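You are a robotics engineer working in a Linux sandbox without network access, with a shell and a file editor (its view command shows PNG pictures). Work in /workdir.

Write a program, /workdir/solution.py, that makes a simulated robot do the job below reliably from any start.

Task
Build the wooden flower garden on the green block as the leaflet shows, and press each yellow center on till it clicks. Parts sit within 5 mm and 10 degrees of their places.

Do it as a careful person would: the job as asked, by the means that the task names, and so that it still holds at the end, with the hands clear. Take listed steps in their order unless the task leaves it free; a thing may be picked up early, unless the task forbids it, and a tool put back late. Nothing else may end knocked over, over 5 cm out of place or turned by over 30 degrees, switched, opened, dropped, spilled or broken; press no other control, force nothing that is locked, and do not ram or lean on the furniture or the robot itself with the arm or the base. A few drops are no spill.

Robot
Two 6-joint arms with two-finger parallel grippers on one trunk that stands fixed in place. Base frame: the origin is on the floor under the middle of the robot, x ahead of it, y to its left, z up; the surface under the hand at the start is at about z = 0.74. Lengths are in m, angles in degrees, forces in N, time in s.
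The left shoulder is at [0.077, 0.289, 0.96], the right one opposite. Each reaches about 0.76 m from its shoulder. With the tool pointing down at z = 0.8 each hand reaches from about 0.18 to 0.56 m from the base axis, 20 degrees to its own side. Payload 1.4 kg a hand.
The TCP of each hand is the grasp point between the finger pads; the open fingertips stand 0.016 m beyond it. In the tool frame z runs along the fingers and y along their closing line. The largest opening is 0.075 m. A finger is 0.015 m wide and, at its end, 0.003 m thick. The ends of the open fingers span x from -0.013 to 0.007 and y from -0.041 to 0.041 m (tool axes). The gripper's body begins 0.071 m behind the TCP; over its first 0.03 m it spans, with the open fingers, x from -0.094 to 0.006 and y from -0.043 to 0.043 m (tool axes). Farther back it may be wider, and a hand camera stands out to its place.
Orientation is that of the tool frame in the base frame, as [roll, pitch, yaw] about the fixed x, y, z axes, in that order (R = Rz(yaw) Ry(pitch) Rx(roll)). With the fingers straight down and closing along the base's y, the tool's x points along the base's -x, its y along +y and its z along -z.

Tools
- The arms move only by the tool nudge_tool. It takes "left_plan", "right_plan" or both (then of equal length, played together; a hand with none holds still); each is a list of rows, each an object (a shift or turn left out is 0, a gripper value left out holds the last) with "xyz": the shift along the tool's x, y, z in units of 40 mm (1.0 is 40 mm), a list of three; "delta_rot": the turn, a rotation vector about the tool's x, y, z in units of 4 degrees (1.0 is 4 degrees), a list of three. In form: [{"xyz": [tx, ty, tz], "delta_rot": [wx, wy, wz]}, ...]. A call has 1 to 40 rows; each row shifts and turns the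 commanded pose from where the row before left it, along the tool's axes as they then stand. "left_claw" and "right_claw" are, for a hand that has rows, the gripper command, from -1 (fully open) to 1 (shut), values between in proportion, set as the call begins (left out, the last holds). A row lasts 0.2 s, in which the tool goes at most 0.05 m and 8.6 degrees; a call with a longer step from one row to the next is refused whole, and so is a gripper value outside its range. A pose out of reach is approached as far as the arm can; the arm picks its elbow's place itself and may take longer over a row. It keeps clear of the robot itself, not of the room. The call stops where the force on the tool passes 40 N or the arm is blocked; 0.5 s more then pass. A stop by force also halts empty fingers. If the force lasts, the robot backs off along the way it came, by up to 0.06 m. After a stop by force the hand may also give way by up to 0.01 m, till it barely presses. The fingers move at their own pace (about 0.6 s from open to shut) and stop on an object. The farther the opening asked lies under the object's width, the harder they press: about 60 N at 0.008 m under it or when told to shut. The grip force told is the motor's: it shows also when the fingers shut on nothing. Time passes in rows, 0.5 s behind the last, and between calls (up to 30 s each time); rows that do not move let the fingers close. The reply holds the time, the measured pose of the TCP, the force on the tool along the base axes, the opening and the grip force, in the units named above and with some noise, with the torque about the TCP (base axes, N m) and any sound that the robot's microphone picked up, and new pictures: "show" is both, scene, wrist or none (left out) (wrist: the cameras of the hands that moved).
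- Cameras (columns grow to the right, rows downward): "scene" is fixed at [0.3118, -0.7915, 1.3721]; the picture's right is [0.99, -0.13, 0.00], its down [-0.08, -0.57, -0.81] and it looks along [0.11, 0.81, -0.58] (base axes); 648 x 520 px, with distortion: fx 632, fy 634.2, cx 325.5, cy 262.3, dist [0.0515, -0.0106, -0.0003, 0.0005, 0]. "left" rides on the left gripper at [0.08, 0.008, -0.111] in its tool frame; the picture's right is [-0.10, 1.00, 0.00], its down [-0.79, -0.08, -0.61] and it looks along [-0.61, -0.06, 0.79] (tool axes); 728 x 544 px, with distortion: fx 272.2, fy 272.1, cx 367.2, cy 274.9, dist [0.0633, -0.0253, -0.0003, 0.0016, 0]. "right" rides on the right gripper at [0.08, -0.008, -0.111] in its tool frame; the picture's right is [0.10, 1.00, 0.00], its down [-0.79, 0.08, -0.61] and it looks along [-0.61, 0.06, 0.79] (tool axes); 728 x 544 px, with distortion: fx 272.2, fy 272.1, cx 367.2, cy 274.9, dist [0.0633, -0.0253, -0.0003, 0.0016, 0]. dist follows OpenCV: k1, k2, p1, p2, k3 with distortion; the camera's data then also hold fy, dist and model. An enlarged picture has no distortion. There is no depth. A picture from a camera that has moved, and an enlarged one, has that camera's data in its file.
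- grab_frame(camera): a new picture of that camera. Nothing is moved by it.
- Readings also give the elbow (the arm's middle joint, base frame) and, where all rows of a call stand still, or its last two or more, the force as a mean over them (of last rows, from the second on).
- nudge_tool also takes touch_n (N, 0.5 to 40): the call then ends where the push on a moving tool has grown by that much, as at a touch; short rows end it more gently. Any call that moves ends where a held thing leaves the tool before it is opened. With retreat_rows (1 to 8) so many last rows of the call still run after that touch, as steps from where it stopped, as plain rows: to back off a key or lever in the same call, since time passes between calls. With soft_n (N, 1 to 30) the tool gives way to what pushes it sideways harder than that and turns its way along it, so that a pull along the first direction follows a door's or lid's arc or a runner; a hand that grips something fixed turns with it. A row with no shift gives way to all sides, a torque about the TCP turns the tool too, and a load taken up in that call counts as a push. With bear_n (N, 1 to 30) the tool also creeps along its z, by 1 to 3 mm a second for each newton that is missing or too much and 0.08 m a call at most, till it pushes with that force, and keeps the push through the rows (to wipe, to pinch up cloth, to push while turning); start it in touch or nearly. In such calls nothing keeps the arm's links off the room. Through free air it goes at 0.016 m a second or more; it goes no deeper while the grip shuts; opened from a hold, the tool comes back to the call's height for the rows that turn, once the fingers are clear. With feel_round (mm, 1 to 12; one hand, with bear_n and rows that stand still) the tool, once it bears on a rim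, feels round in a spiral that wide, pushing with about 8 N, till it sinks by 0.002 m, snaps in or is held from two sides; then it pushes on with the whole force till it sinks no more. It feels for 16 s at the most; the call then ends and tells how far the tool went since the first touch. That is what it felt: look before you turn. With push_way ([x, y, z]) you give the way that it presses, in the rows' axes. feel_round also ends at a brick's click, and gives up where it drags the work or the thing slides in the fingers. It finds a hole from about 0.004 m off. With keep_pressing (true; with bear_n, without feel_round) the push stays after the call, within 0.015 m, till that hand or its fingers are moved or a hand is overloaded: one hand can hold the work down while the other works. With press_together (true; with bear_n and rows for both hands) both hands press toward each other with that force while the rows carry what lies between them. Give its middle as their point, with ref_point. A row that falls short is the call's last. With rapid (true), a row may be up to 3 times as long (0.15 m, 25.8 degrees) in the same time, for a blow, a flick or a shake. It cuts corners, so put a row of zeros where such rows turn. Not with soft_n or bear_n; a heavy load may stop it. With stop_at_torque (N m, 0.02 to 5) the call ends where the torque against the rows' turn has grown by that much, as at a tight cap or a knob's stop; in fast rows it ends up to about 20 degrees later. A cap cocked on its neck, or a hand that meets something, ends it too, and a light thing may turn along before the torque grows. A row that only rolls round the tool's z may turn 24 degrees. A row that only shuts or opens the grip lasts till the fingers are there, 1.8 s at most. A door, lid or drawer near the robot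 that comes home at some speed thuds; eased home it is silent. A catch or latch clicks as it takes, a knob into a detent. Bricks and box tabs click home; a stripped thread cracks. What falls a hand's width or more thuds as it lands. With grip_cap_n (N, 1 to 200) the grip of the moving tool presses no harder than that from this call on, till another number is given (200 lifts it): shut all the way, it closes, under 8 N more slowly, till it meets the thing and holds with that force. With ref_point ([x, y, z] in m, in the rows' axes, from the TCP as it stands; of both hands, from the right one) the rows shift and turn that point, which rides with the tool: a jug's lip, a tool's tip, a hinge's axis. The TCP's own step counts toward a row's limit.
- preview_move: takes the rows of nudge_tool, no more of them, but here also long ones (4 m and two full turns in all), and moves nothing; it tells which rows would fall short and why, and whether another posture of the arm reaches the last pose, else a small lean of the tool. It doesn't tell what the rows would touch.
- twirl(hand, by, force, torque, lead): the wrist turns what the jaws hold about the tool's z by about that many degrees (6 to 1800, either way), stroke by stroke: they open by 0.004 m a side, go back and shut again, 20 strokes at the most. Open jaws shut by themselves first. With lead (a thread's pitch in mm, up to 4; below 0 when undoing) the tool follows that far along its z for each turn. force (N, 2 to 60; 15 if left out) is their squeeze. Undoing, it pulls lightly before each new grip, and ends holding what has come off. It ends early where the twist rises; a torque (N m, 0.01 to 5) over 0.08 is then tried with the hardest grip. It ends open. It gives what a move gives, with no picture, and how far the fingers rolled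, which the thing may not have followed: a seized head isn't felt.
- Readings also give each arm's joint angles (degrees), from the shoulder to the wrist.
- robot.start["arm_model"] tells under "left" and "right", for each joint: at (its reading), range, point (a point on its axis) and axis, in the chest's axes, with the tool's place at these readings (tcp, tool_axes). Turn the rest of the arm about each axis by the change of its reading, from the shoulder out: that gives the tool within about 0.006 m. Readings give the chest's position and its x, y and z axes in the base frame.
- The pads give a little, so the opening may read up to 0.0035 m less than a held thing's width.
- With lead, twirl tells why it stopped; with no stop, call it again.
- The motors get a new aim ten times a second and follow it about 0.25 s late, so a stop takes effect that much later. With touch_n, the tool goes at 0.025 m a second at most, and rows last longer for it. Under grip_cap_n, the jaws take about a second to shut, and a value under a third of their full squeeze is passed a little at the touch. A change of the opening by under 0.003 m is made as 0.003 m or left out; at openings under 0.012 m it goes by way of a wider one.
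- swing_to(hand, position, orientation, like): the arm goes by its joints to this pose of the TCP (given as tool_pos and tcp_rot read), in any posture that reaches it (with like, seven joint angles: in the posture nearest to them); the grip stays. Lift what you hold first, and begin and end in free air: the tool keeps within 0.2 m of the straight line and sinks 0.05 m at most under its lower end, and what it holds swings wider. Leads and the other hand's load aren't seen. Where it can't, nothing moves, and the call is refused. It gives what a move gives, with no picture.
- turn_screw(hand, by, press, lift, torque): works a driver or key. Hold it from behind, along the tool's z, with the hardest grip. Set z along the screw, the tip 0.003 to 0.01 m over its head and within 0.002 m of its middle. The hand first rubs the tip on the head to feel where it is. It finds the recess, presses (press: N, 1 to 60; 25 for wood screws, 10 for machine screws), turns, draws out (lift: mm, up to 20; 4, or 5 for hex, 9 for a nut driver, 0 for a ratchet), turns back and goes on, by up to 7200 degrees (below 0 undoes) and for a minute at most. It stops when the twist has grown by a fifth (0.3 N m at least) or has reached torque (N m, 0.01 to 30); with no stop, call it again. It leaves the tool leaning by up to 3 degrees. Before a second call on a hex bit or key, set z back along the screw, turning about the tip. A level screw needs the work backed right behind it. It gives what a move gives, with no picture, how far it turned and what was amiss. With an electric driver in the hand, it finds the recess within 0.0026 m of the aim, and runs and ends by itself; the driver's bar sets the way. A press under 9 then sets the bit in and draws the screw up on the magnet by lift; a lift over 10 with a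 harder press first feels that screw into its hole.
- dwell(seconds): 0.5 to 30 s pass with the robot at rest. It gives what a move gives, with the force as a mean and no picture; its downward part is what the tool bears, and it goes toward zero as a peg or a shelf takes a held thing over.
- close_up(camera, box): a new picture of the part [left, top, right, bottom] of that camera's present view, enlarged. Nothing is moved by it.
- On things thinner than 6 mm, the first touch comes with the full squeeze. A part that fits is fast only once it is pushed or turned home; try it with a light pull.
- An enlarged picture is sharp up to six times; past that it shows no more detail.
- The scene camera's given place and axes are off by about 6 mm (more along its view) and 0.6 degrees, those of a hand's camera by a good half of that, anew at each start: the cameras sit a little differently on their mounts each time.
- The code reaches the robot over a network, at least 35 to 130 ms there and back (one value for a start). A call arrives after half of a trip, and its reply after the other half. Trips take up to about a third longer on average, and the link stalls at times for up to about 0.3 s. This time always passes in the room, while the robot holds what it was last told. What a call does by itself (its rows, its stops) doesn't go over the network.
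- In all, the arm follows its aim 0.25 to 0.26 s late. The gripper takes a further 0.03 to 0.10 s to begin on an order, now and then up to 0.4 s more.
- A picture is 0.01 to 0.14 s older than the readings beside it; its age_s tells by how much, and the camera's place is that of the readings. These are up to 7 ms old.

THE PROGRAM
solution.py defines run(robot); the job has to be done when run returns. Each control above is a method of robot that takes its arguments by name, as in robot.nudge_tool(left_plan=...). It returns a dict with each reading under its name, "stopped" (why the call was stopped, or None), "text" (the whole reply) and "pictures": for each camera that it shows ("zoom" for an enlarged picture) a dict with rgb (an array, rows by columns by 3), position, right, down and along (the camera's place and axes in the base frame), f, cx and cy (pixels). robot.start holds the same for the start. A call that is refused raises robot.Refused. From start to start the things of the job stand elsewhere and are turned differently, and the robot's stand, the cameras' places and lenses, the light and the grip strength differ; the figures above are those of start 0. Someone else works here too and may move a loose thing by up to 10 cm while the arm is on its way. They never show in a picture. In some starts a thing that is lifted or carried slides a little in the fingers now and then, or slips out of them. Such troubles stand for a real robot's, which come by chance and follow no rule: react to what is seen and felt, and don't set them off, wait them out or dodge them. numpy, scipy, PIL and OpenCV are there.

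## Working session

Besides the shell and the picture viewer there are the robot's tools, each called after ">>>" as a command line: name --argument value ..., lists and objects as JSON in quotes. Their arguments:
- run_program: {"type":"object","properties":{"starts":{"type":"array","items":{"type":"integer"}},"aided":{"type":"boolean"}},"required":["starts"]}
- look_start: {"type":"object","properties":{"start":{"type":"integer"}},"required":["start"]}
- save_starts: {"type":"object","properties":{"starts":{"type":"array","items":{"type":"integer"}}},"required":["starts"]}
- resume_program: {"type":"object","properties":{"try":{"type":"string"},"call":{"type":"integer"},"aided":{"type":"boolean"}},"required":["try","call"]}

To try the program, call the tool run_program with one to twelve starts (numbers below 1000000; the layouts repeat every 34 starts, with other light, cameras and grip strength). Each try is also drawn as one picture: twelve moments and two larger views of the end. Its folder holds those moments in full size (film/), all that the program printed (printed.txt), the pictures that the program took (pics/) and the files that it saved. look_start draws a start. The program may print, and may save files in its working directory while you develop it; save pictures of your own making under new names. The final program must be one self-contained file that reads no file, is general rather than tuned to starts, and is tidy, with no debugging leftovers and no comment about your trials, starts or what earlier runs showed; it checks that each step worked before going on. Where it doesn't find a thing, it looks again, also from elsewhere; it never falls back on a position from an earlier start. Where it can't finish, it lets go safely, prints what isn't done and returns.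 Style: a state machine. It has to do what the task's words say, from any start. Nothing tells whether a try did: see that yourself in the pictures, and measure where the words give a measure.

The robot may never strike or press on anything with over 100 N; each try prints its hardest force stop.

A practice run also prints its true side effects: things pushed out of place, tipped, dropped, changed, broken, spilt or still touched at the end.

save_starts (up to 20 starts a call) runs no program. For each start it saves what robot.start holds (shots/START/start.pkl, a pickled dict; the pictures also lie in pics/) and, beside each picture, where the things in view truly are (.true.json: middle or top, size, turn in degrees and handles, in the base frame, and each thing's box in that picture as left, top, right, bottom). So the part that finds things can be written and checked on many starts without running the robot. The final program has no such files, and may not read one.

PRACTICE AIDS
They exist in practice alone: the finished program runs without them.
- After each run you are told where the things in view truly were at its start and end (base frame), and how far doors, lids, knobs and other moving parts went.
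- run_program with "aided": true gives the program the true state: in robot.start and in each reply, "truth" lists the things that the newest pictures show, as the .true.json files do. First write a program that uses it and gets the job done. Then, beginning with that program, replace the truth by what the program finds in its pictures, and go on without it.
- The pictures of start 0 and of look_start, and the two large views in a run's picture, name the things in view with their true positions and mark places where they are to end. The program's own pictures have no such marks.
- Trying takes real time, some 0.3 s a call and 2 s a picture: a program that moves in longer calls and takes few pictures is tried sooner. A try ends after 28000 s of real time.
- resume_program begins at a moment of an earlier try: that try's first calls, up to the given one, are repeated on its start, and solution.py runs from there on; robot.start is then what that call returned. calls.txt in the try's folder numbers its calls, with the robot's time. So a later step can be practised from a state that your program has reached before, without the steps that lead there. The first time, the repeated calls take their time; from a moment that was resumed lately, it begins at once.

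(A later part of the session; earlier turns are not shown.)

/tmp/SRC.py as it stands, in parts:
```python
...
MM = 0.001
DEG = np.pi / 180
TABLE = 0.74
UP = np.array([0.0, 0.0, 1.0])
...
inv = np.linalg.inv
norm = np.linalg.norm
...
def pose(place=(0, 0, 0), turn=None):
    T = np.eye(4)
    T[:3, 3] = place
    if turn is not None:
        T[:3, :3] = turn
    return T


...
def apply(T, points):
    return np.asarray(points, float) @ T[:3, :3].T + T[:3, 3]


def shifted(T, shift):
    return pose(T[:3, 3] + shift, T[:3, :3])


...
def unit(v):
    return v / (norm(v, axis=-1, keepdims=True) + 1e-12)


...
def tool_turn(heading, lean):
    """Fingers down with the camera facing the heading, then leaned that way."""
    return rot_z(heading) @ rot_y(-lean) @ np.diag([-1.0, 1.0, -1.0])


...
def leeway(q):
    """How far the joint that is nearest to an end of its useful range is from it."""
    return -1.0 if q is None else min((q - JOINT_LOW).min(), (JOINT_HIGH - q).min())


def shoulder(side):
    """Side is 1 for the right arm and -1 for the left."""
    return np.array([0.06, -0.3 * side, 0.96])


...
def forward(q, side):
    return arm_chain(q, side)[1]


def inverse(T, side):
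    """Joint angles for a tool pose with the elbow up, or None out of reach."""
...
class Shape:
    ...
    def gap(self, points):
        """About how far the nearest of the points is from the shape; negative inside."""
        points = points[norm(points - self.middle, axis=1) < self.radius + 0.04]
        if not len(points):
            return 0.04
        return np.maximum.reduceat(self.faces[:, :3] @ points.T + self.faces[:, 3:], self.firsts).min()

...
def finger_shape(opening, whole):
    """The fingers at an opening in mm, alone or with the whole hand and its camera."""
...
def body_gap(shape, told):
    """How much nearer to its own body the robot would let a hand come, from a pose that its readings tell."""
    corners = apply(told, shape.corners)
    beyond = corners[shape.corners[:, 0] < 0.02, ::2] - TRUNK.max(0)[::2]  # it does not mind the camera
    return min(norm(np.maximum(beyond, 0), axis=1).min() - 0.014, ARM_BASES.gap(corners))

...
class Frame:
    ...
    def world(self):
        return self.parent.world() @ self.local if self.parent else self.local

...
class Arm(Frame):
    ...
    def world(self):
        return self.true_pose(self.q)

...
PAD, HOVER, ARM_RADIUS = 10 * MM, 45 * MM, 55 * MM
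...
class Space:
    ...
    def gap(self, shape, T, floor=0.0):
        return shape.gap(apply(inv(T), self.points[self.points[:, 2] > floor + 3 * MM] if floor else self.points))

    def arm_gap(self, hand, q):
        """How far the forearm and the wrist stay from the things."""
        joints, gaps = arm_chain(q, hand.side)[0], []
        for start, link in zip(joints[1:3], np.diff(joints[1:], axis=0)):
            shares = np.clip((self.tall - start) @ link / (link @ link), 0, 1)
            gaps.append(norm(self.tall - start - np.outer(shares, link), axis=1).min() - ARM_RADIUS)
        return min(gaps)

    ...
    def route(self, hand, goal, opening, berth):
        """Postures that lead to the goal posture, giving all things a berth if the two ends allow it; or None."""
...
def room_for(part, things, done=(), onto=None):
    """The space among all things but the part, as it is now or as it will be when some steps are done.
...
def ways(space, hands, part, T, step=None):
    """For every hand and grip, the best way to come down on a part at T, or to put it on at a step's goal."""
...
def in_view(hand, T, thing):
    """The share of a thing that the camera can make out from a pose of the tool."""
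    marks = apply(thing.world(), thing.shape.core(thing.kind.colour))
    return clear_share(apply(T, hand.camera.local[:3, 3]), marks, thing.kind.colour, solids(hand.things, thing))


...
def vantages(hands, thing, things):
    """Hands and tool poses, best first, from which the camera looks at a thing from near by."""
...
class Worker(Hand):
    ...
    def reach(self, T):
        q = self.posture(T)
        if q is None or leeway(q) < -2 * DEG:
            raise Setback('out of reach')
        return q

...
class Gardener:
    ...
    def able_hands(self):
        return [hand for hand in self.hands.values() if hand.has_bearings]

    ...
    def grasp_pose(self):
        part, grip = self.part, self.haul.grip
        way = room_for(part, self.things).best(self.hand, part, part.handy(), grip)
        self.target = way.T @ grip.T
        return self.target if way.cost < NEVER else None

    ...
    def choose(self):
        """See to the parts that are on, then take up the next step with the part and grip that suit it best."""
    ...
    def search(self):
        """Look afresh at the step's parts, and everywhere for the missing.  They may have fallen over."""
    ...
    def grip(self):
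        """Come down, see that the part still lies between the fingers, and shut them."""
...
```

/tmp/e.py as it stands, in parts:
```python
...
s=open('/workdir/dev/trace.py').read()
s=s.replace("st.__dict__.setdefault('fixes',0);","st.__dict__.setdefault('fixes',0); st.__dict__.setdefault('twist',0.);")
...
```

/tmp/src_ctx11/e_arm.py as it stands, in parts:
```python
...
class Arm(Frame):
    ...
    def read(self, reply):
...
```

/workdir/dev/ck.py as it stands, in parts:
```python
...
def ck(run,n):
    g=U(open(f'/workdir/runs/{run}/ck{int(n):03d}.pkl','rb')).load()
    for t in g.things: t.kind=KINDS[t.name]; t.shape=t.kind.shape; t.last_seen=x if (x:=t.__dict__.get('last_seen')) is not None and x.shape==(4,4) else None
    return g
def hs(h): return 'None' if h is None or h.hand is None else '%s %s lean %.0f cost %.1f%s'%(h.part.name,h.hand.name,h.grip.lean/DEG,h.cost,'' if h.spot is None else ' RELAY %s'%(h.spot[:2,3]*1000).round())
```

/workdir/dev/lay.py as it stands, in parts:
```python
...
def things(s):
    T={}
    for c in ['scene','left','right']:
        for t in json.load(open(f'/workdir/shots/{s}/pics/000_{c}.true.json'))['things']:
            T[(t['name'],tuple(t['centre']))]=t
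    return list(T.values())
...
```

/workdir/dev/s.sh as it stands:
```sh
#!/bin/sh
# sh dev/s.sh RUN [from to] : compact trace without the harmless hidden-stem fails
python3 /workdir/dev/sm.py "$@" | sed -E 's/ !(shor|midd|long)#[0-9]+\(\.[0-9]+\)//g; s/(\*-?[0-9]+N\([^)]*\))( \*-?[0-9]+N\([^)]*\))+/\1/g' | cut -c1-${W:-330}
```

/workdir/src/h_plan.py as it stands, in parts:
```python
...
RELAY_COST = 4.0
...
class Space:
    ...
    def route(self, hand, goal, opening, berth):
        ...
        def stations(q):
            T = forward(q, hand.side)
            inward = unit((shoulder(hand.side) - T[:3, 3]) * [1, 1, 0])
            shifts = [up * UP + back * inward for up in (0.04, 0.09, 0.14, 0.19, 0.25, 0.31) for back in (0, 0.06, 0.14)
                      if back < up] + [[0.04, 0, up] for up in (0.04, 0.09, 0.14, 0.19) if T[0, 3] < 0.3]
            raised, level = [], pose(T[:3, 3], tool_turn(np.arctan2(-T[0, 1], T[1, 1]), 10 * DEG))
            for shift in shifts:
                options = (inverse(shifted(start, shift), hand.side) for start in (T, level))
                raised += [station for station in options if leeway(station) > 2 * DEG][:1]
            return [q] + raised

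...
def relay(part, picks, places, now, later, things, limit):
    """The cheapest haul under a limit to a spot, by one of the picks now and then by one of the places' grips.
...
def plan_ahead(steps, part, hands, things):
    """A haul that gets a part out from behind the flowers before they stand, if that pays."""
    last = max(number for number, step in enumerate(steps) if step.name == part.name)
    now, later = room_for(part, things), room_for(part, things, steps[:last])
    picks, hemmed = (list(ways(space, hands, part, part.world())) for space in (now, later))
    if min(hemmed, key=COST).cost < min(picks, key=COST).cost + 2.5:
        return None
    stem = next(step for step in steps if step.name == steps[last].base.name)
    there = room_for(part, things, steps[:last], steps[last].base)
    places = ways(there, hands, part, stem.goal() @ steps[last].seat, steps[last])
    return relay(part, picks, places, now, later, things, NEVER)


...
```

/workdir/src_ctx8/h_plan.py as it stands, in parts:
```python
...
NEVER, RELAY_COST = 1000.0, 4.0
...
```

```bash
cd /workdir && cat src/e_arm.py && cat > dev/dr.py <<'EOF'
import re,glob,sys,numpy as np
rows=[]
for f in sorted(glob.glob('/workdir/runs/03[2-9]*/trace.txt')):
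    T=open(f).read().split('\n'); i=0; hid=0
    while i<len(T):
        l=T[i]
        if l.startswith('APPROACH'): name=' '.join(l.split()[3:]).split(' lean')[0]; hid+=1
        if l.startswith('ENTER'):
            seq=[]; i+=1
            while i<len(T) and T[i].startswith(' '):
                m=re.search(r'off \[(\S+) (\S+) (\S+)\]',T[i])
                if m: seq.append([float(v) for v in m.groups()])
                i+=1
            ok=not T[i].startswith(('BACK','RECOV')); seq=np.array(seq)
            if ('blossom' in name or 'center' in name) and len(seq)>1:
                ups=[k for k in range(1,len(seq)) if seq[k,2]>seq[k-1,2]+.5]
                h=ups[-1]+1 if ups else 0
                if h+1<len(seq): rows.append((f.split('/')[-2],hid,name,ok,seq[h],seq[h+1]))
            continue
        i+=1
for kind in('blossom','center'):
  for ok in(True,False):
    d=np.array([np.linalg.norm((r[5]-r[4])[:2]) for r in rows if kind in r[2] and r[3]==ok]); e=np.array([np.linalg.norm(r[5][:2]) for r in rows if kind in r[2] and r[3]==ok])
    print(kind,ok,len(d),'drift',np.percentile(d,[25,50,75,90]).round(1),'end',np.percentile(e,[25,50,75,90]).round(1))
import itertools
for k,g in itertools.groupby(rows,key=lambda r:r[:3]):
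    g=list(g)
    if len(g)>2: print(k,' '.join('%s(%.1f,%.1f,%.0f>%.1f,%.1f,%.0f)'%('' if r[3] else 'X',*r[4],*r[5]) for r in g))
EOF
python3 dev/dr.py
```

```text
# --------------------------------------------------------------------------
# An arm: moving it in spite of soft joints, and knowing where it truly is
# --------------------------------------------------------------------------

FULL_OPENING = 0.075
FRICTION_LAG = np.array([[-0.2, -0.85, -0.45, -0.45, -0.33, -0.35], [0.13, 0.6, 0.6, 0.25, 0.27, 0.28]]) * DEG
STIFFNESS = np.array([80, 80, 80, 10, 10, 10.0])  # of the joints, in N m per radian
BACKLASH = np.array([0.115, 0.04, 0.01, 0.02, 0.05, 0.045]) * DEG
SAG = np.array([0, 0.045, 0, 0.45, 0.7, 0]) * DEG
WANDER = np.array([0.07, 0.05, 0.05, 0.1, 0.1, 0.12]) * DEG
ARM_DOUBT = np.diag(np.r_[np.array([1.5, 1.5, 1.5, 2.2, 2.2, 2.2, 0, 0.04, 0.04, 0.25, 0.4, 0]) * DEG, WANDER,
                          np.full(3, 4 * MM), np.full(3, 0.6 * DEG)] ** 2)


def weight_torques(q, side):
    """Roughly what the arm's own weight puts on each joint, in N m."""
    joints, T = arm_chain(q, side)
    masses = np.vstack([joints, apply(T, [-0.04, 0, -0.1])]) @ rot_z(side * q[0])
    levers = [[12.3, 6.2, 7.0, 6.9][k:] @ (masses[k + 1:] - masses[k]) for k in range(4)]
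    return np.array([0, *(lever[0] for lever in levers[:3]), -side * levers[3][1] * np.cos(q[1:4].sum()), 0])


def push_torques(q, side, point, force):
    """The joint torques that make a point of the tool frame push with a force."""
    places = np.array([apply(forward(q + step, side), point) for step in np.vstack([np.zeros(6), np.eye(6) * 1e-5])])
    return (places[1:] - places[0]) @ force / 1e-5


class Arm(Frame):
    """The tool's frame.

    The filter estimates what the readings miss: per joint an offset, a sag under
    weight and an error that wanders with the posture, and the shoulder's true pose.
    """

    def __init__(self, robot, belief, name):
        super().__init__(belief, 24)
        self.robot, self.name, self.side = robot, name, 1 if name == 'right' else -1
        self.errors = np.r_[np.zeros(6), SAG, np.zeros(12)]
        self.doubt(ARM_DOUBT)
        self.lag, self.loose, self.burden, self.q = FRICTION_LAG.copy(), np.zeros(6), np.zeros(6), None
        self.clicks = 0
        self.read(robot.start)
        self.aim, self.adrift = self.told, False

    def true_pose(self, q, errors=None):
        offset, sag, wander, mount = (self.errors if errors is None else errors).reshape(4, 6)
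        T = forward(q + self.loose + offset + wander + sag * (weight_torques(q, self.side) + self.burden), self.side)
        return shifted(twist_pose(mount) @ shifted(T, -shoulder(self.side)), shoulder(self.side))

    def posture(self, T, rounds=3):
        """The readings at which the tool is truly at T, or None out of reach."""
        told = T
        for _ in range(rounds):
            q = inverse(told, self.side)
            if q is None:
                return None
            told = told @ inv(self.true_pose(q)) @ T
        return inverse(told, self.side)

    def world(self):
        return self.true_pose(self.q)

    def levers(self):
        levers, back = np.zeros((6, len(self.belief.cov))), inv(self.world())
        levers[:, self.slot] = np.transpose([pose_twist(back @ self.true_pose(self.q, self.errors + step)) / 1e-5
                                             for step in np.eye(24) * 1e-5])
        return levers

    def correct(self, step):
        self.errors = self.errors + step

    def arrive(self, q):
        """Account for a change of the joint readings."""
        if self.q is not None:
            self.loose = np.clip(self.loose - (q - self.q), -BACKLASH, BACKLASH)
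            travel = np.abs(q - self.q)
            kept = np.exp(-travel.max() / (25 * DEG)) * (1 - 0.25 * np.minimum(travel / (0.3 * DEG), 1))
            own = np.arange(12, 18) + self.slot.start
            self.errors[12:18] *= kept
            self.belief.cov[own, :] *= kept[:, None]
            self.belief.cov[:, own] *= kept
            self.belief.cov[own, own] += (1 - kept ** 2) * WANDER ** 2
        self.q = q

    def read(self, reply):
        name = self.name
        turn = Rotation.from_euler('xyz', reply[name + '_tcp_rot'], degrees=True).as_matrix()
        self.told = pose(reply[name + '_tool_pos'], turn)
        q = inverse(self.told, self.side)
        self.arrive(np.delete(reply[name + '_joint angles'], 2) * DEG if q is None else q)
        self.opening, self.squeeze = reply[name + '_opening'], reply[name + '_finger_force']
        self.force, self.reply = np.array(reply[name + '_ft_force']), reply
        self.clicks += any(line.startswith('heard') and ('snap' in line or 'click' in line)
                           for line in reply['text'].splitlines())

    def send(self, aims, still=0, **options):
        """Take the commanded pose through the aims, one row each.  False if that was cut short."""
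        aims = list(aims) + [aims[-1] if len(aims) else self.aim] * still
        for first in range(0, len(aims), 40):
            rows = []
            for aim in aims[first:first + 40]:
                step = pose_twist(inv(self.aim) @ aim)
                rows.append({'xyz': (step[:3] / 0.04).tolist(), 'delta_rot': (step[3:] / (4 * DEG)).tolist()})
                self.aim = aim
            self.read(self.robot.nudge_tool(**{self.name + '_plan': rows}, **options))
            if self.reply['stopped'] or 'out of reach' in self.reply['text']:
                self.aim, self.adrift = self.told, True
                return False
        return True

    def resync(self):
        """A stop leaves the commanded pose unknown; this sets it anew.  Free air only."""
        told, reply, name = self.told, self.reply, self.name
        self.read(self.robot.swing_to(hand=name, position=reply[name + '_tool_pos'],
                                      orientation=reply[name + '_tcp_rot'], like=reply[name + '_joint angles']))
        self.aim = told

    def follow(self, path, stride, free, **options):
        """Go through joint postures.  Each command leads by its joint's lag, which is learnt in free air."""
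        here, command = self.q, inverse(self.aim, self.side)
        command, aims = here if command is None else command, [self.aim]
        for goal in path:
            self.arrive(here)
            travel, forth = np.abs(goal - here), (goal > here).astype(int)
            lead = np.where(travel > 0.04 * DEG, self.lag[forth, range(6)], command - here)
            for target, length in ((here + lead, 0.04), (goal + lead, stride)):
                ends = [forward(command + (target - command) * share, self.side) for share in np.linspace(0, 1, 5)]
                steps = np.array([pose_twist(inv(a) @ b) for a, b in zip(ends, ends[1:])])
                rows = 4 * max(norm(steps[:, :3], axis=1).max(), norm(steps[:, 3:], axis=1).max() / 3.3) / length
                shares = np.linspace(0, 1, int(rows) + 2)[1:] if rows > 0.002 else []
                aims += [forward(command + (target - command) * share, self.side) for share in shares]
                command = target
            start, here = here, goal
        done = self.send(aims[1:], **{'still': 1, **options})
        if done and free:
            slid = (travel > 0.3 * DEG) & ((self.q - start) * (goal - start) > 0)
            self.lag[forth, range(6)] += 0.4 * slid * np.clip(goal - self.q, -0.8 * DEG, 0.8 * DEG)
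            self.lag = np.clip(self.lag, FRICTION_LAG - 2 * DEG, FRICTION_LAG + 2 * DEG)
        return done
blossom True 73 drift [0.5 0.7 1.1 1.3] end [0.4 0.6 0.9 1.1]
blossom False 21 drift [2.6 3.2 3.7 4.5] end [2.6 2.9 3.6 4.5]
center True 65 drift [0.5 0.8 1.1 1.7] end [0.4 0.7 1.1 1.4]
center False 22 drift [2.  3.  3.8 4.8] end [1.9 2.9 4.2 5.2]
('038_start111', 17, 'center right') X(-0.2,0.4,13>-1.7,5.0,10) X(0.7,-0.1,13>-0.0,1.9,10) (0.3,-0.6,13>-0.6,-1.2,7)
('039_start107', 12, 'red blossom right') X(0.6,-0.5,20>-2.4,4.2,18) X(0.1,0.0,22>-0.3,4.5,18) (0.2,-0.3,22>0.5,1.0,16)
('039_start114', 11, 'purple blossom left') X(0.1,0.3,20>2.6,1.0,19) X(-0.5,-0.5,22>1.8,0.8,18) (-0.9,-0.4,21>-0.1,-0.5,16)
('039_start115', 10, 'pink blossom left') X(0.0,-0.1,22>2.8,-0.8,18) X(0.6,0.1,20>2.5,-0.1,18) X(-0.8,-0.3,22>2.9,-0.7,18) X(0.0,-1.3,24>2.6,0.1,18) X(0.0,0.1,23>6.9,0.4,17) X(-2.3,-0.8,21>0.6,-0.6,18) X(1.5,-0.4,22>3.6,0.3,18) X(-0.1,-0.2,19>3.2,-1.0,18) (0.3,-0.4,23>-0.7,-0.7,15)
('039_start115', 15, 'center right') X(0.0,0.6,12>0.6,1.9,10) X(-0.1,0.3,13>0.2,1.6,10) (-0.5,-0.6,13>-0.2,-0.3,6)
('039_start120', 13, 'center right') X(0.2,-0.2,11>-1.8,0.9,9) X(0.3,-0.2,11>-1.4,0.6,10) (-0.2,-0.5,13>-0.3,-1.7,6)
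```

```bash
cd /workdir && export OMP_NUM_THREADS=1 && cat dev/ck.py; ls runs/039_start107/ck* | tail -8 | tr '\n' ' '; ls runs/039_start118/ck* | head -4 | tr '\n' ' '; W=300 sh dev/s.sh 039_start107 | tail -7;  W=300 sh dev/s.sh 039_start118 | head -5
```

```text
from devlib import *
import types,io
class Spy: 
    def __setstate__(s,d): pass
class U(pickle.Unpickler):
    def find_class(s,m,n):
        return globals()[n] if n in globals() and m.split('.')[0] not in('numpy','scipy','builtins','collections','copyreg','functools') else super().find_class(m,n)
def ck(run,n):
    g=U(open(f'/workdir/runs/{run}/ck{int(n):03d}.pkl','rb')).load()
    for t in g.things: t.kind=KINDS[t.name]; t.shape=t.kind.shape; t.last_seen=x if (x:=t.__dict__.get('last_seen')) is not None and x.shape==(4,4) else None
    return g
def hs(h): return 'None' if h is None or h.hand is None else '%s %s lean %.0f cost %.1f%s'%(h.part.name,h.hand.name,h.grip.lean/DEG,h.cost,'' if h.spot is None else ' RELAY %s'%(h.spot[:2,3]*1000).round())
runs/039_start107/ck505.pkl runs/039_start107/ck507.pkl runs/039_start107/ck559.pkl runs/039_start107/ck561.pkl runs/039_start107/ck564.pkl runs/039_start107/ck566.pkl runs/039_start107/ck568.pkl runs/039_start107/ck570.pkl runs/039_start118/ck010.pkl runs/039_start118/ck040.pkl runs/039_start118/ck042.pkl runs/039_start118/ck061.pkl @450 center R 22 x-4 c1.6: S@461 (0.3,1.0 t0)>4 *17N(-1,2) {0/-0 !-27/-1 !-27/0 0/2}
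@489 center R 35 x-6 c2.3: <STRAIGHTEN @495> {0/0 -0/-0 -0/0 1/1}
@503 center R 29 x-5 c7.8: <RECOVER @503 there is no free way>
@505 center R 29 x-5 c10.7: <RECOVER @505 there is no free way>
@507 center R -17 x3 c13.7: <RECOVER @507 there is no free way>
@507 center R 29 x-5 c14.0: <RECOVER @507 there is no free way>
@507 center L 29 x-5 c14.6: S@523 (-0.8,0.4 t0)>12X S@539 (0.5,0.1 t0)>2 *16N(-2,-1) {0/-0 0/-1 1/-0 0/1} I@559 {1/-0 0/-0 1/0 0/1} I@561 {0/0 -1/-0 0/0 1/1} I@564 {1/0 -1/0 -0/0 1/1} I@566 {0/0} I@568 {0/1} <FINISH @570 t974>

@10 fence R 8 x-1 c1.6: S@25 (-0.9,0.0 t0)>1 {0/0}
@40 toadstool R 8 x-1 c2.4: <RECOVER @40 there is no free way>
@42 toadstool R 0 x0 c3.7: S@50 (-0.1,0.5 t0)>-0 {1/-0}
@61 long stem R 22 x-4 c0.6: S@72 (0.0,-0.4 t0)>0 {1/0}
```

```bash
cd /workdir && export OMP_NUM_THREADS=1 && cat > dev/nf.py <<'EOF'
# why is there no free way from a checkpoint
from ck import *
for run,n in [a.split(':') for a in sys.argv[1:]]:
    g=ck(run,n); 
    nxt=g.choose()
    while nxt.__name__ in('choose','prepare'): nxt=nxt()
    print(run,n,nxt.__name__,hs(g.haul)); hand=g.hand=g.haul.hand; T=shifted(g.grasp_pose(),HOVER*UP); part=g.part
    iv=in_view(hand,T,part)
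    if iv<.5: T=next((o for _,o in vantages([hand],part,g.things) if in_view(hand,o,part)>.7),T)
    goal=hand.reach(T); sp=room_for(None,g.things); op=g.haul.grip.wide
    error,fingers=inv(hand.told)@hand.world(),finger_shape(round(op/MM),True)
    def room(q):
        T=forward(q,hand.side); return np.array([sp.gap(fingers,T@error),apply(T@error,fingers.corners)[:,2].min()-TABLE,sp.arm_gap(hand,q)+.008,body_gap(fingers,T)+.008])/MM
    print(' view %.2f'%iv,'here',hand.world()[:3,3]/MM,hand.q/DEG,room(hand.q)); print(' goal',T[:3,3]/MM,goal/DEG,room(goal),'route',[None if (r:=sp.route(hand,goal,op,b*MM)) is None else len(r) for b in(16,9)])
    for nm,q in(('here',hand.q),('goal',goal)):
        T=forward(q,hand.side); inward=unit((shoulder(hand.side)-T[:3,3])*[1,1,0]); level=pose(T[:3,3],tool_turn(np.arctan2(-T[0,1],T[1,1]),10*DEG))
        for up in(.04,.09,.14,.19,.25):
          for back in(0,.06,.14):
            if back<up:
                o=[(k,s) for k,s in enumerate(inverse(shifted(st,up*UP+back*inward),hand.side) for st in(T,level)) if leeway(s)>2*DEG][:1]
                if o and nm=='goal': R=np.array([room(x) for x in np.linspace(q,o[0][1],12)]); print('  ',nm,up,back,o[0][0],R.min(0).round(),R.min(1).round().astype(int))
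EOF
python3 dev/nf.py 039_start107:503 039_start118:40
```

```text
039_start107 503 approach center right lean 29 cost 7.8
 view 1.00 here [ 464.03 -152.66  935.26] [ 16.32  14.97 102.53  32.12  80.98 -17.75] [  25.78  178.84  162.35  194.04]
 goal [534.47 -18.09 804.91] [ 25.48  67.29  40.76  60.96  64.98 -62.27] [  3.99  52.81  37.32  48.00] route [None, None]
   goal 0.04 0 0 [  2.00  53.00  37.00  48.00] [ 4  4  5  4  4  5  5  3  2  2  2  2]
   goal 0.09 0.06 0 [-7.00 53.00 37.00 48.00] [ 4  2 -2 -6 -6 -7 -7 -7 -5 -2 -3 -2]
   goal 0.14 0.06 0 [-6.00 53.00 37.00 48.00] [ 4  2 -2 -6 -4 -1  3  7  8 10 17 26]
   goal 0.19 0.14 0 [-7.00 53.00 37.00 48.00] [ 4 -2 -7 -6  0  0  4 18 30 40 49 60]
039_start118 40 approach toadstool right lean 8 cost 2.4
 view 1.00 here [ 417.93 -157.74  850.79] [ 24.33  31.53  93.11  47.44  83.50 -29.67] [  25.85   94.12  166.31  199.87]
 goal [ 511.27 -469.44  831.55] [-21.15  55.76  54.87  62.25  94.08  44.96] [ 13.34  78.19  66.02  48.00] route [None, None]
   goal 0.04 0 0 [ 13.00  78.00  66.00  48.00] [ 13  14  14  15  15  16  16  16  17  17  17  17]
   goal 0.09 0.06 0 [  3.00  78.00  66.00  48.00] [ 13  11   9   7   5   3   8  15  23  29  34  40]
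   goal 0.14 0.06 0 [  8.00  78.00  66.00  48.00] [ 13  12  11  10   8  10  15  20  26  33  41  48]
   goal 0.19 0.14 0 [  7.00  78.00  66.00  48.00] [ 13  10   7  11  24  35  47  48  40  40  40  40]
```

```bash
cd /workdir && export OMP_NUM_THREADS=1 && cp src/h_plan.py /tmp/h_plan.bak && python3 - <<'EOF'
from dev.ed import *
sub(H,'''            raised, level = [], pose(T[:3, 3], tool_turn(np.arctan2(-T[0, 1], T[1, 1]), 10 * DEG))
            for shift in shifts:
                options = (inverse(shifted(start, shift), hand.side) for start in (T, level))
''','''            turns = [T[:3, :3], tool_turn(np.arctan2(-T[0, 1], T[1, 1]), 10 * DEG)]
            turns += [Rotation.from_rotvec(np.cross(UP, inward) * out * DEG).as_matrix() @ turns[0] for out in (12, 25)]
            raised = []
            for shift in shifts:
                options = (inverse(pose(T[:3, 3] + shift, turn), hand.side) for turn in turns)
''')
EOF
python3 dev/nf.py 039_start107:503 039_start107:505 039_start107:507 039_start118:40 038_start107:596 | grep -v '^   goal'; grep -n 'def pose' -A8 src/a_geometry.py;  grep -n 'def tool_turn' -A5 src/a_geometry.py
```

```text
039_start107 503 approach center right lean 29 cost 7.8
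 view 1.00 here [ 464.03 -152.66  935.26] [ 16.32  14.97 102.53  32.12  80.98 -17.75] [  25.78  178.84  162.35  194.04]
 goal [534.47 -18.09 804.91] [ 25.48  67.29  40.76  60.96  64.98 -62.27] [  3.99  52.81  37.32  48.00] route [None, None]
039_start107 505 approach center right lean 29 cost 10.7
 view 1.00 here [ 464.74 -152.57  971.88] [ 16.23  13.66  95.83  39.96  80.92 -17.88] [  44.11  215.45  195.03  194.92]
 goal [534.47 -18.09 804.91] [ 25.47  67.27  40.76  61.00  64.95 -62.32] [  3.84  52.99  37.41  48.00] route [None, None]
039_start107 507 approach center left lean 29 cost 14.6
 view 1.00 here [  247.12   390.01  1044.19] [-22.93 -14.49 101.92  78.20  84.12 -22.17] [  40.00  287.02  316.14  109.85]
 goal [533.41  -8.54 804.91] [ 31.59  67.84  39.58  51.66  68.19 -44.82] [  14.11   49.29   62.55  324.28] route [1, 1]
039_start118 40 approach toadstool right lean 8 cost 2.4
 view 1.00 here [ 417.93 -157.74  850.79] [ 24.33  31.53  93.11  47.44  83.50 -29.67] [  25.85   94.12  166.31  199.87]
 goal [ 511.27 -469.44  831.55] [-21.15  55.76  54.87  62.25  94.08  44.96] [ 13.34  78.19  66.02  48.00] route [2, 2]
038_start107 596 approach center right lean 35 cost 7.7
 view 1.00 here [ 462.86 -151.60  936.73] [18.68 23.47 87.00 50.19 89.61 -6.00] [  28.44  179.70  161.25  190.44]
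 goal [537.77 -17.97 804.57] [ 23.43  68.78  39.06  63.37  57.10 -71.74] [   6.29   54.58   38.13  332.62] route [None, None]
47:def pose(place=(0, 0, 0), turn=None):
48-    T = np.eye(4)
49-    T[:3, 3] = place
50-    if turn is not None:
51-        T[:3, :3] = turn
52-    return T
53-
54-
55-def twist_pose(x):
--
60:def pose_twist(T):
61-    return np.r_[T[:3, 3], Rotation.from_matrix(T[:3, :3]).as_rotvec()]
62-
63-
64-def apply(T, points):
65-    return np.asarray(points, float) @ T[:3, :3].T + T[:3, 3]
66-
67-
68-def shifted(T, shift):
111:def tool_turn(heading, lean):
112-    """Fingers down with the camera facing the heading, then leaned that way."""
113-    return rot_z(heading) @ rot_y(-lean) @ np.diag([-1.0, 1.0, -1.0])
114-
115-
116-HEEL, UPPER_ARM, FOREARM, ELBOW_BEND = 0.02, 0.264, 0.25224, 13.76 * DEG
```

```bash
cd /workdir && export OMP_NUM_THREADS=1 && cat > dev/pa.py <<'EOF'
from ck import *
for run in sys.argv[1:]:
    n=sorted(glob.glob(f'/workdir/runs/{run}/ck*'))[0][-7:-4]; g=ck(run,n); steps,things,hands=g.steps,g.things,g.able_hands(); out=[]
    for part in things[10:]+things[6:9]:
        if not part.found: continue
        last=max(k for k,s in enumerate(steps) if s.name==part.name)
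        now,later=room_for(part,things),room_for(part,things,steps[:last])
        picks,hem=(np.array([w.cost for w in ways(sp,hands,part,part.world())]) for sp in(now,later))
        if hem.min()<picks.min()+.3: continue
        stem=next(s for s in steps if s.name==steps[last].base.name); there=room_for(part,things,steps[:last],steps[last].base)
        pl=np.array([w.cost for w in ways(there,hands,part,stem.goal()@steps[last].seat,steps[last])])
        out.append('%s %s pick %.1f hem %.1f | whole %.1f -> %.1f'%(part.name[:6],(part.world()[:2,3]*1000).round().astype(int),picks.min(),hem.min(),(picks+pl).min(),(hem+pl).min()))
    print(run,*out,sep='\n   ')
EOF
python3 dev/pa.py 039_start107 039_start114 039_start115 039_start116 039_start117 039_start119 038_start108 038_start112 038_start113
```

```text
039_start107
   leaf [616 -46] pick 0.3 hem 1.0 | whole 6.3 -> 6.3
   center [535 -13] pick 0.1 hem 0.9 | whole 2.1 -> 7.9
039_start114
   red bl [ 522 -186] pick 0.2 hem 0.8 | whole 0.9 -> 1.8
039_start115
039_start116
   leaf [ 528 -158] pick 0.3 hem 0.7 | whole 3.3 -> 3.3
   red bl [ 543 -330] pick 0.1 hem 0.6 | whole 0.9 -> 1.3
039_start117
   center [ 371 -165] pick 0.1 hem 1.0 | whole 1.3 -> 4.7
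039_start119
   leaf [ 455 -173] pick 0.1 hem 0.5 | whole 1.3 -> 1.3
   leaf [460 -85] pick 0.0 hem 0.4 | whole 1.5 -> 1.8
   pink b [ 444   13] pick 0.5 hem 1.1 | whole 0.8 -> 1.4
038_start108
038_start112
   leaf [495 -43] pick 0.3 hem 0.8 | whole 1.5 -> 3.1
038_start113
   center [ 192 -215] pick 4.3 hem 4.8 | whole 7.6 -> 8.6
```

```bash
cd /workdir && export OMP_NUM_THREADS=1 && python3 - <<'EOF'
from dev.ed import *
cut(H,'''    picks, hemmed = (list(ways(space, hands, part, part.world())) for space in (now, later))''','''    return relay(part, picks, places, now, later, things, NEVER)''',
'''    picks, hemmed = (list(ways(space, hands, part, part.world())) for space in (now, later))
    stem = next(step for step in steps if step.name == steps[last].base.name)
    there = room_for(part, things, steps[:last], steps[last].base)
    places = list(ways(there, hands, part, stem.goal() @ steps[last].seat, steps[last]))
    early, late, onward = (np.array([way.cost for way in some]) for some in (picks, hemmed, places))
    if late.min() < early.min() + 2.5 and (late + onward).min() < (early + onward).min() + RELAY_COST:
        return None
''')
EOF
sed -n '/^def plan_ahead/,/^def clear_share/p' src/h_plan.py; cat > dev/pa2.py <<'EOF'
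from ck import *
for run in sys.argv[1:]:
    n=sorted(glob.glob(f'/workdir/runs/{run}/ck*'))[0][-7:-4]; g=ck(run,n); t=time.time()
    print(run,[hs(h) for part in g.things[10:]+g.things[6:9] if part.found and (h:=plan_ahead(g.steps,part,g.able_hands(),g.things))],'%.0f s'%(time.time()-t))
EOF
python3 dev/pa2.py 039_start107 039_start114 039_start115 039_start117 039_start118 039_start120 038_start106 038_start109 038_start110 038_start111
```

```text
def plan_ahead(steps, part, hands, things):
    """A haul that gets a part out from behind the flowers before they stand, if that pays."""
    last = max(number for number, step in enumerate(steps) if step.name == part.name)
    now, later = room_for(part, things), room_for(part, things, steps[:last])
    picks, hemmed = (list(ways(space, hands, part, part.world())) for space in (now, later))
    stem = next(step for step in steps if step.name == steps[last].base.name)
    there = room_for(part, things, steps[:last], steps[last].base)
    places = list(ways(there, hands, part, stem.goal() @ steps[last].seat, steps[last]))
    early, late, onward = (np.array([way.cost for way in some]) for some in (picks, hemmed, places))
    if late.min() < early.min() + 2.5 and (late + onward).min() < (early + onward).min() + RELAY_COST:
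        return None
    return relay(part, picks, places, now, later, things, NEVER)


def clear_share(eye, points, colour, others):
039_start107 ['center right lean 29 cost 6.2 RELAY [ 320.00   80.00]'] 9 s
039_start114 [] 7 s
039_start115 [] 9 s
039_start117 [] 9 s
039_start118 [] 7 s
039_start120 ['red blossom right lean 29 cost 5.5 RELAY [360.00 -40.00]'] 8 s
038_start106 [] 9 s
038_start109 [] 8 s
038_start110 [] 8 s
038_start111 [] 10 s
```

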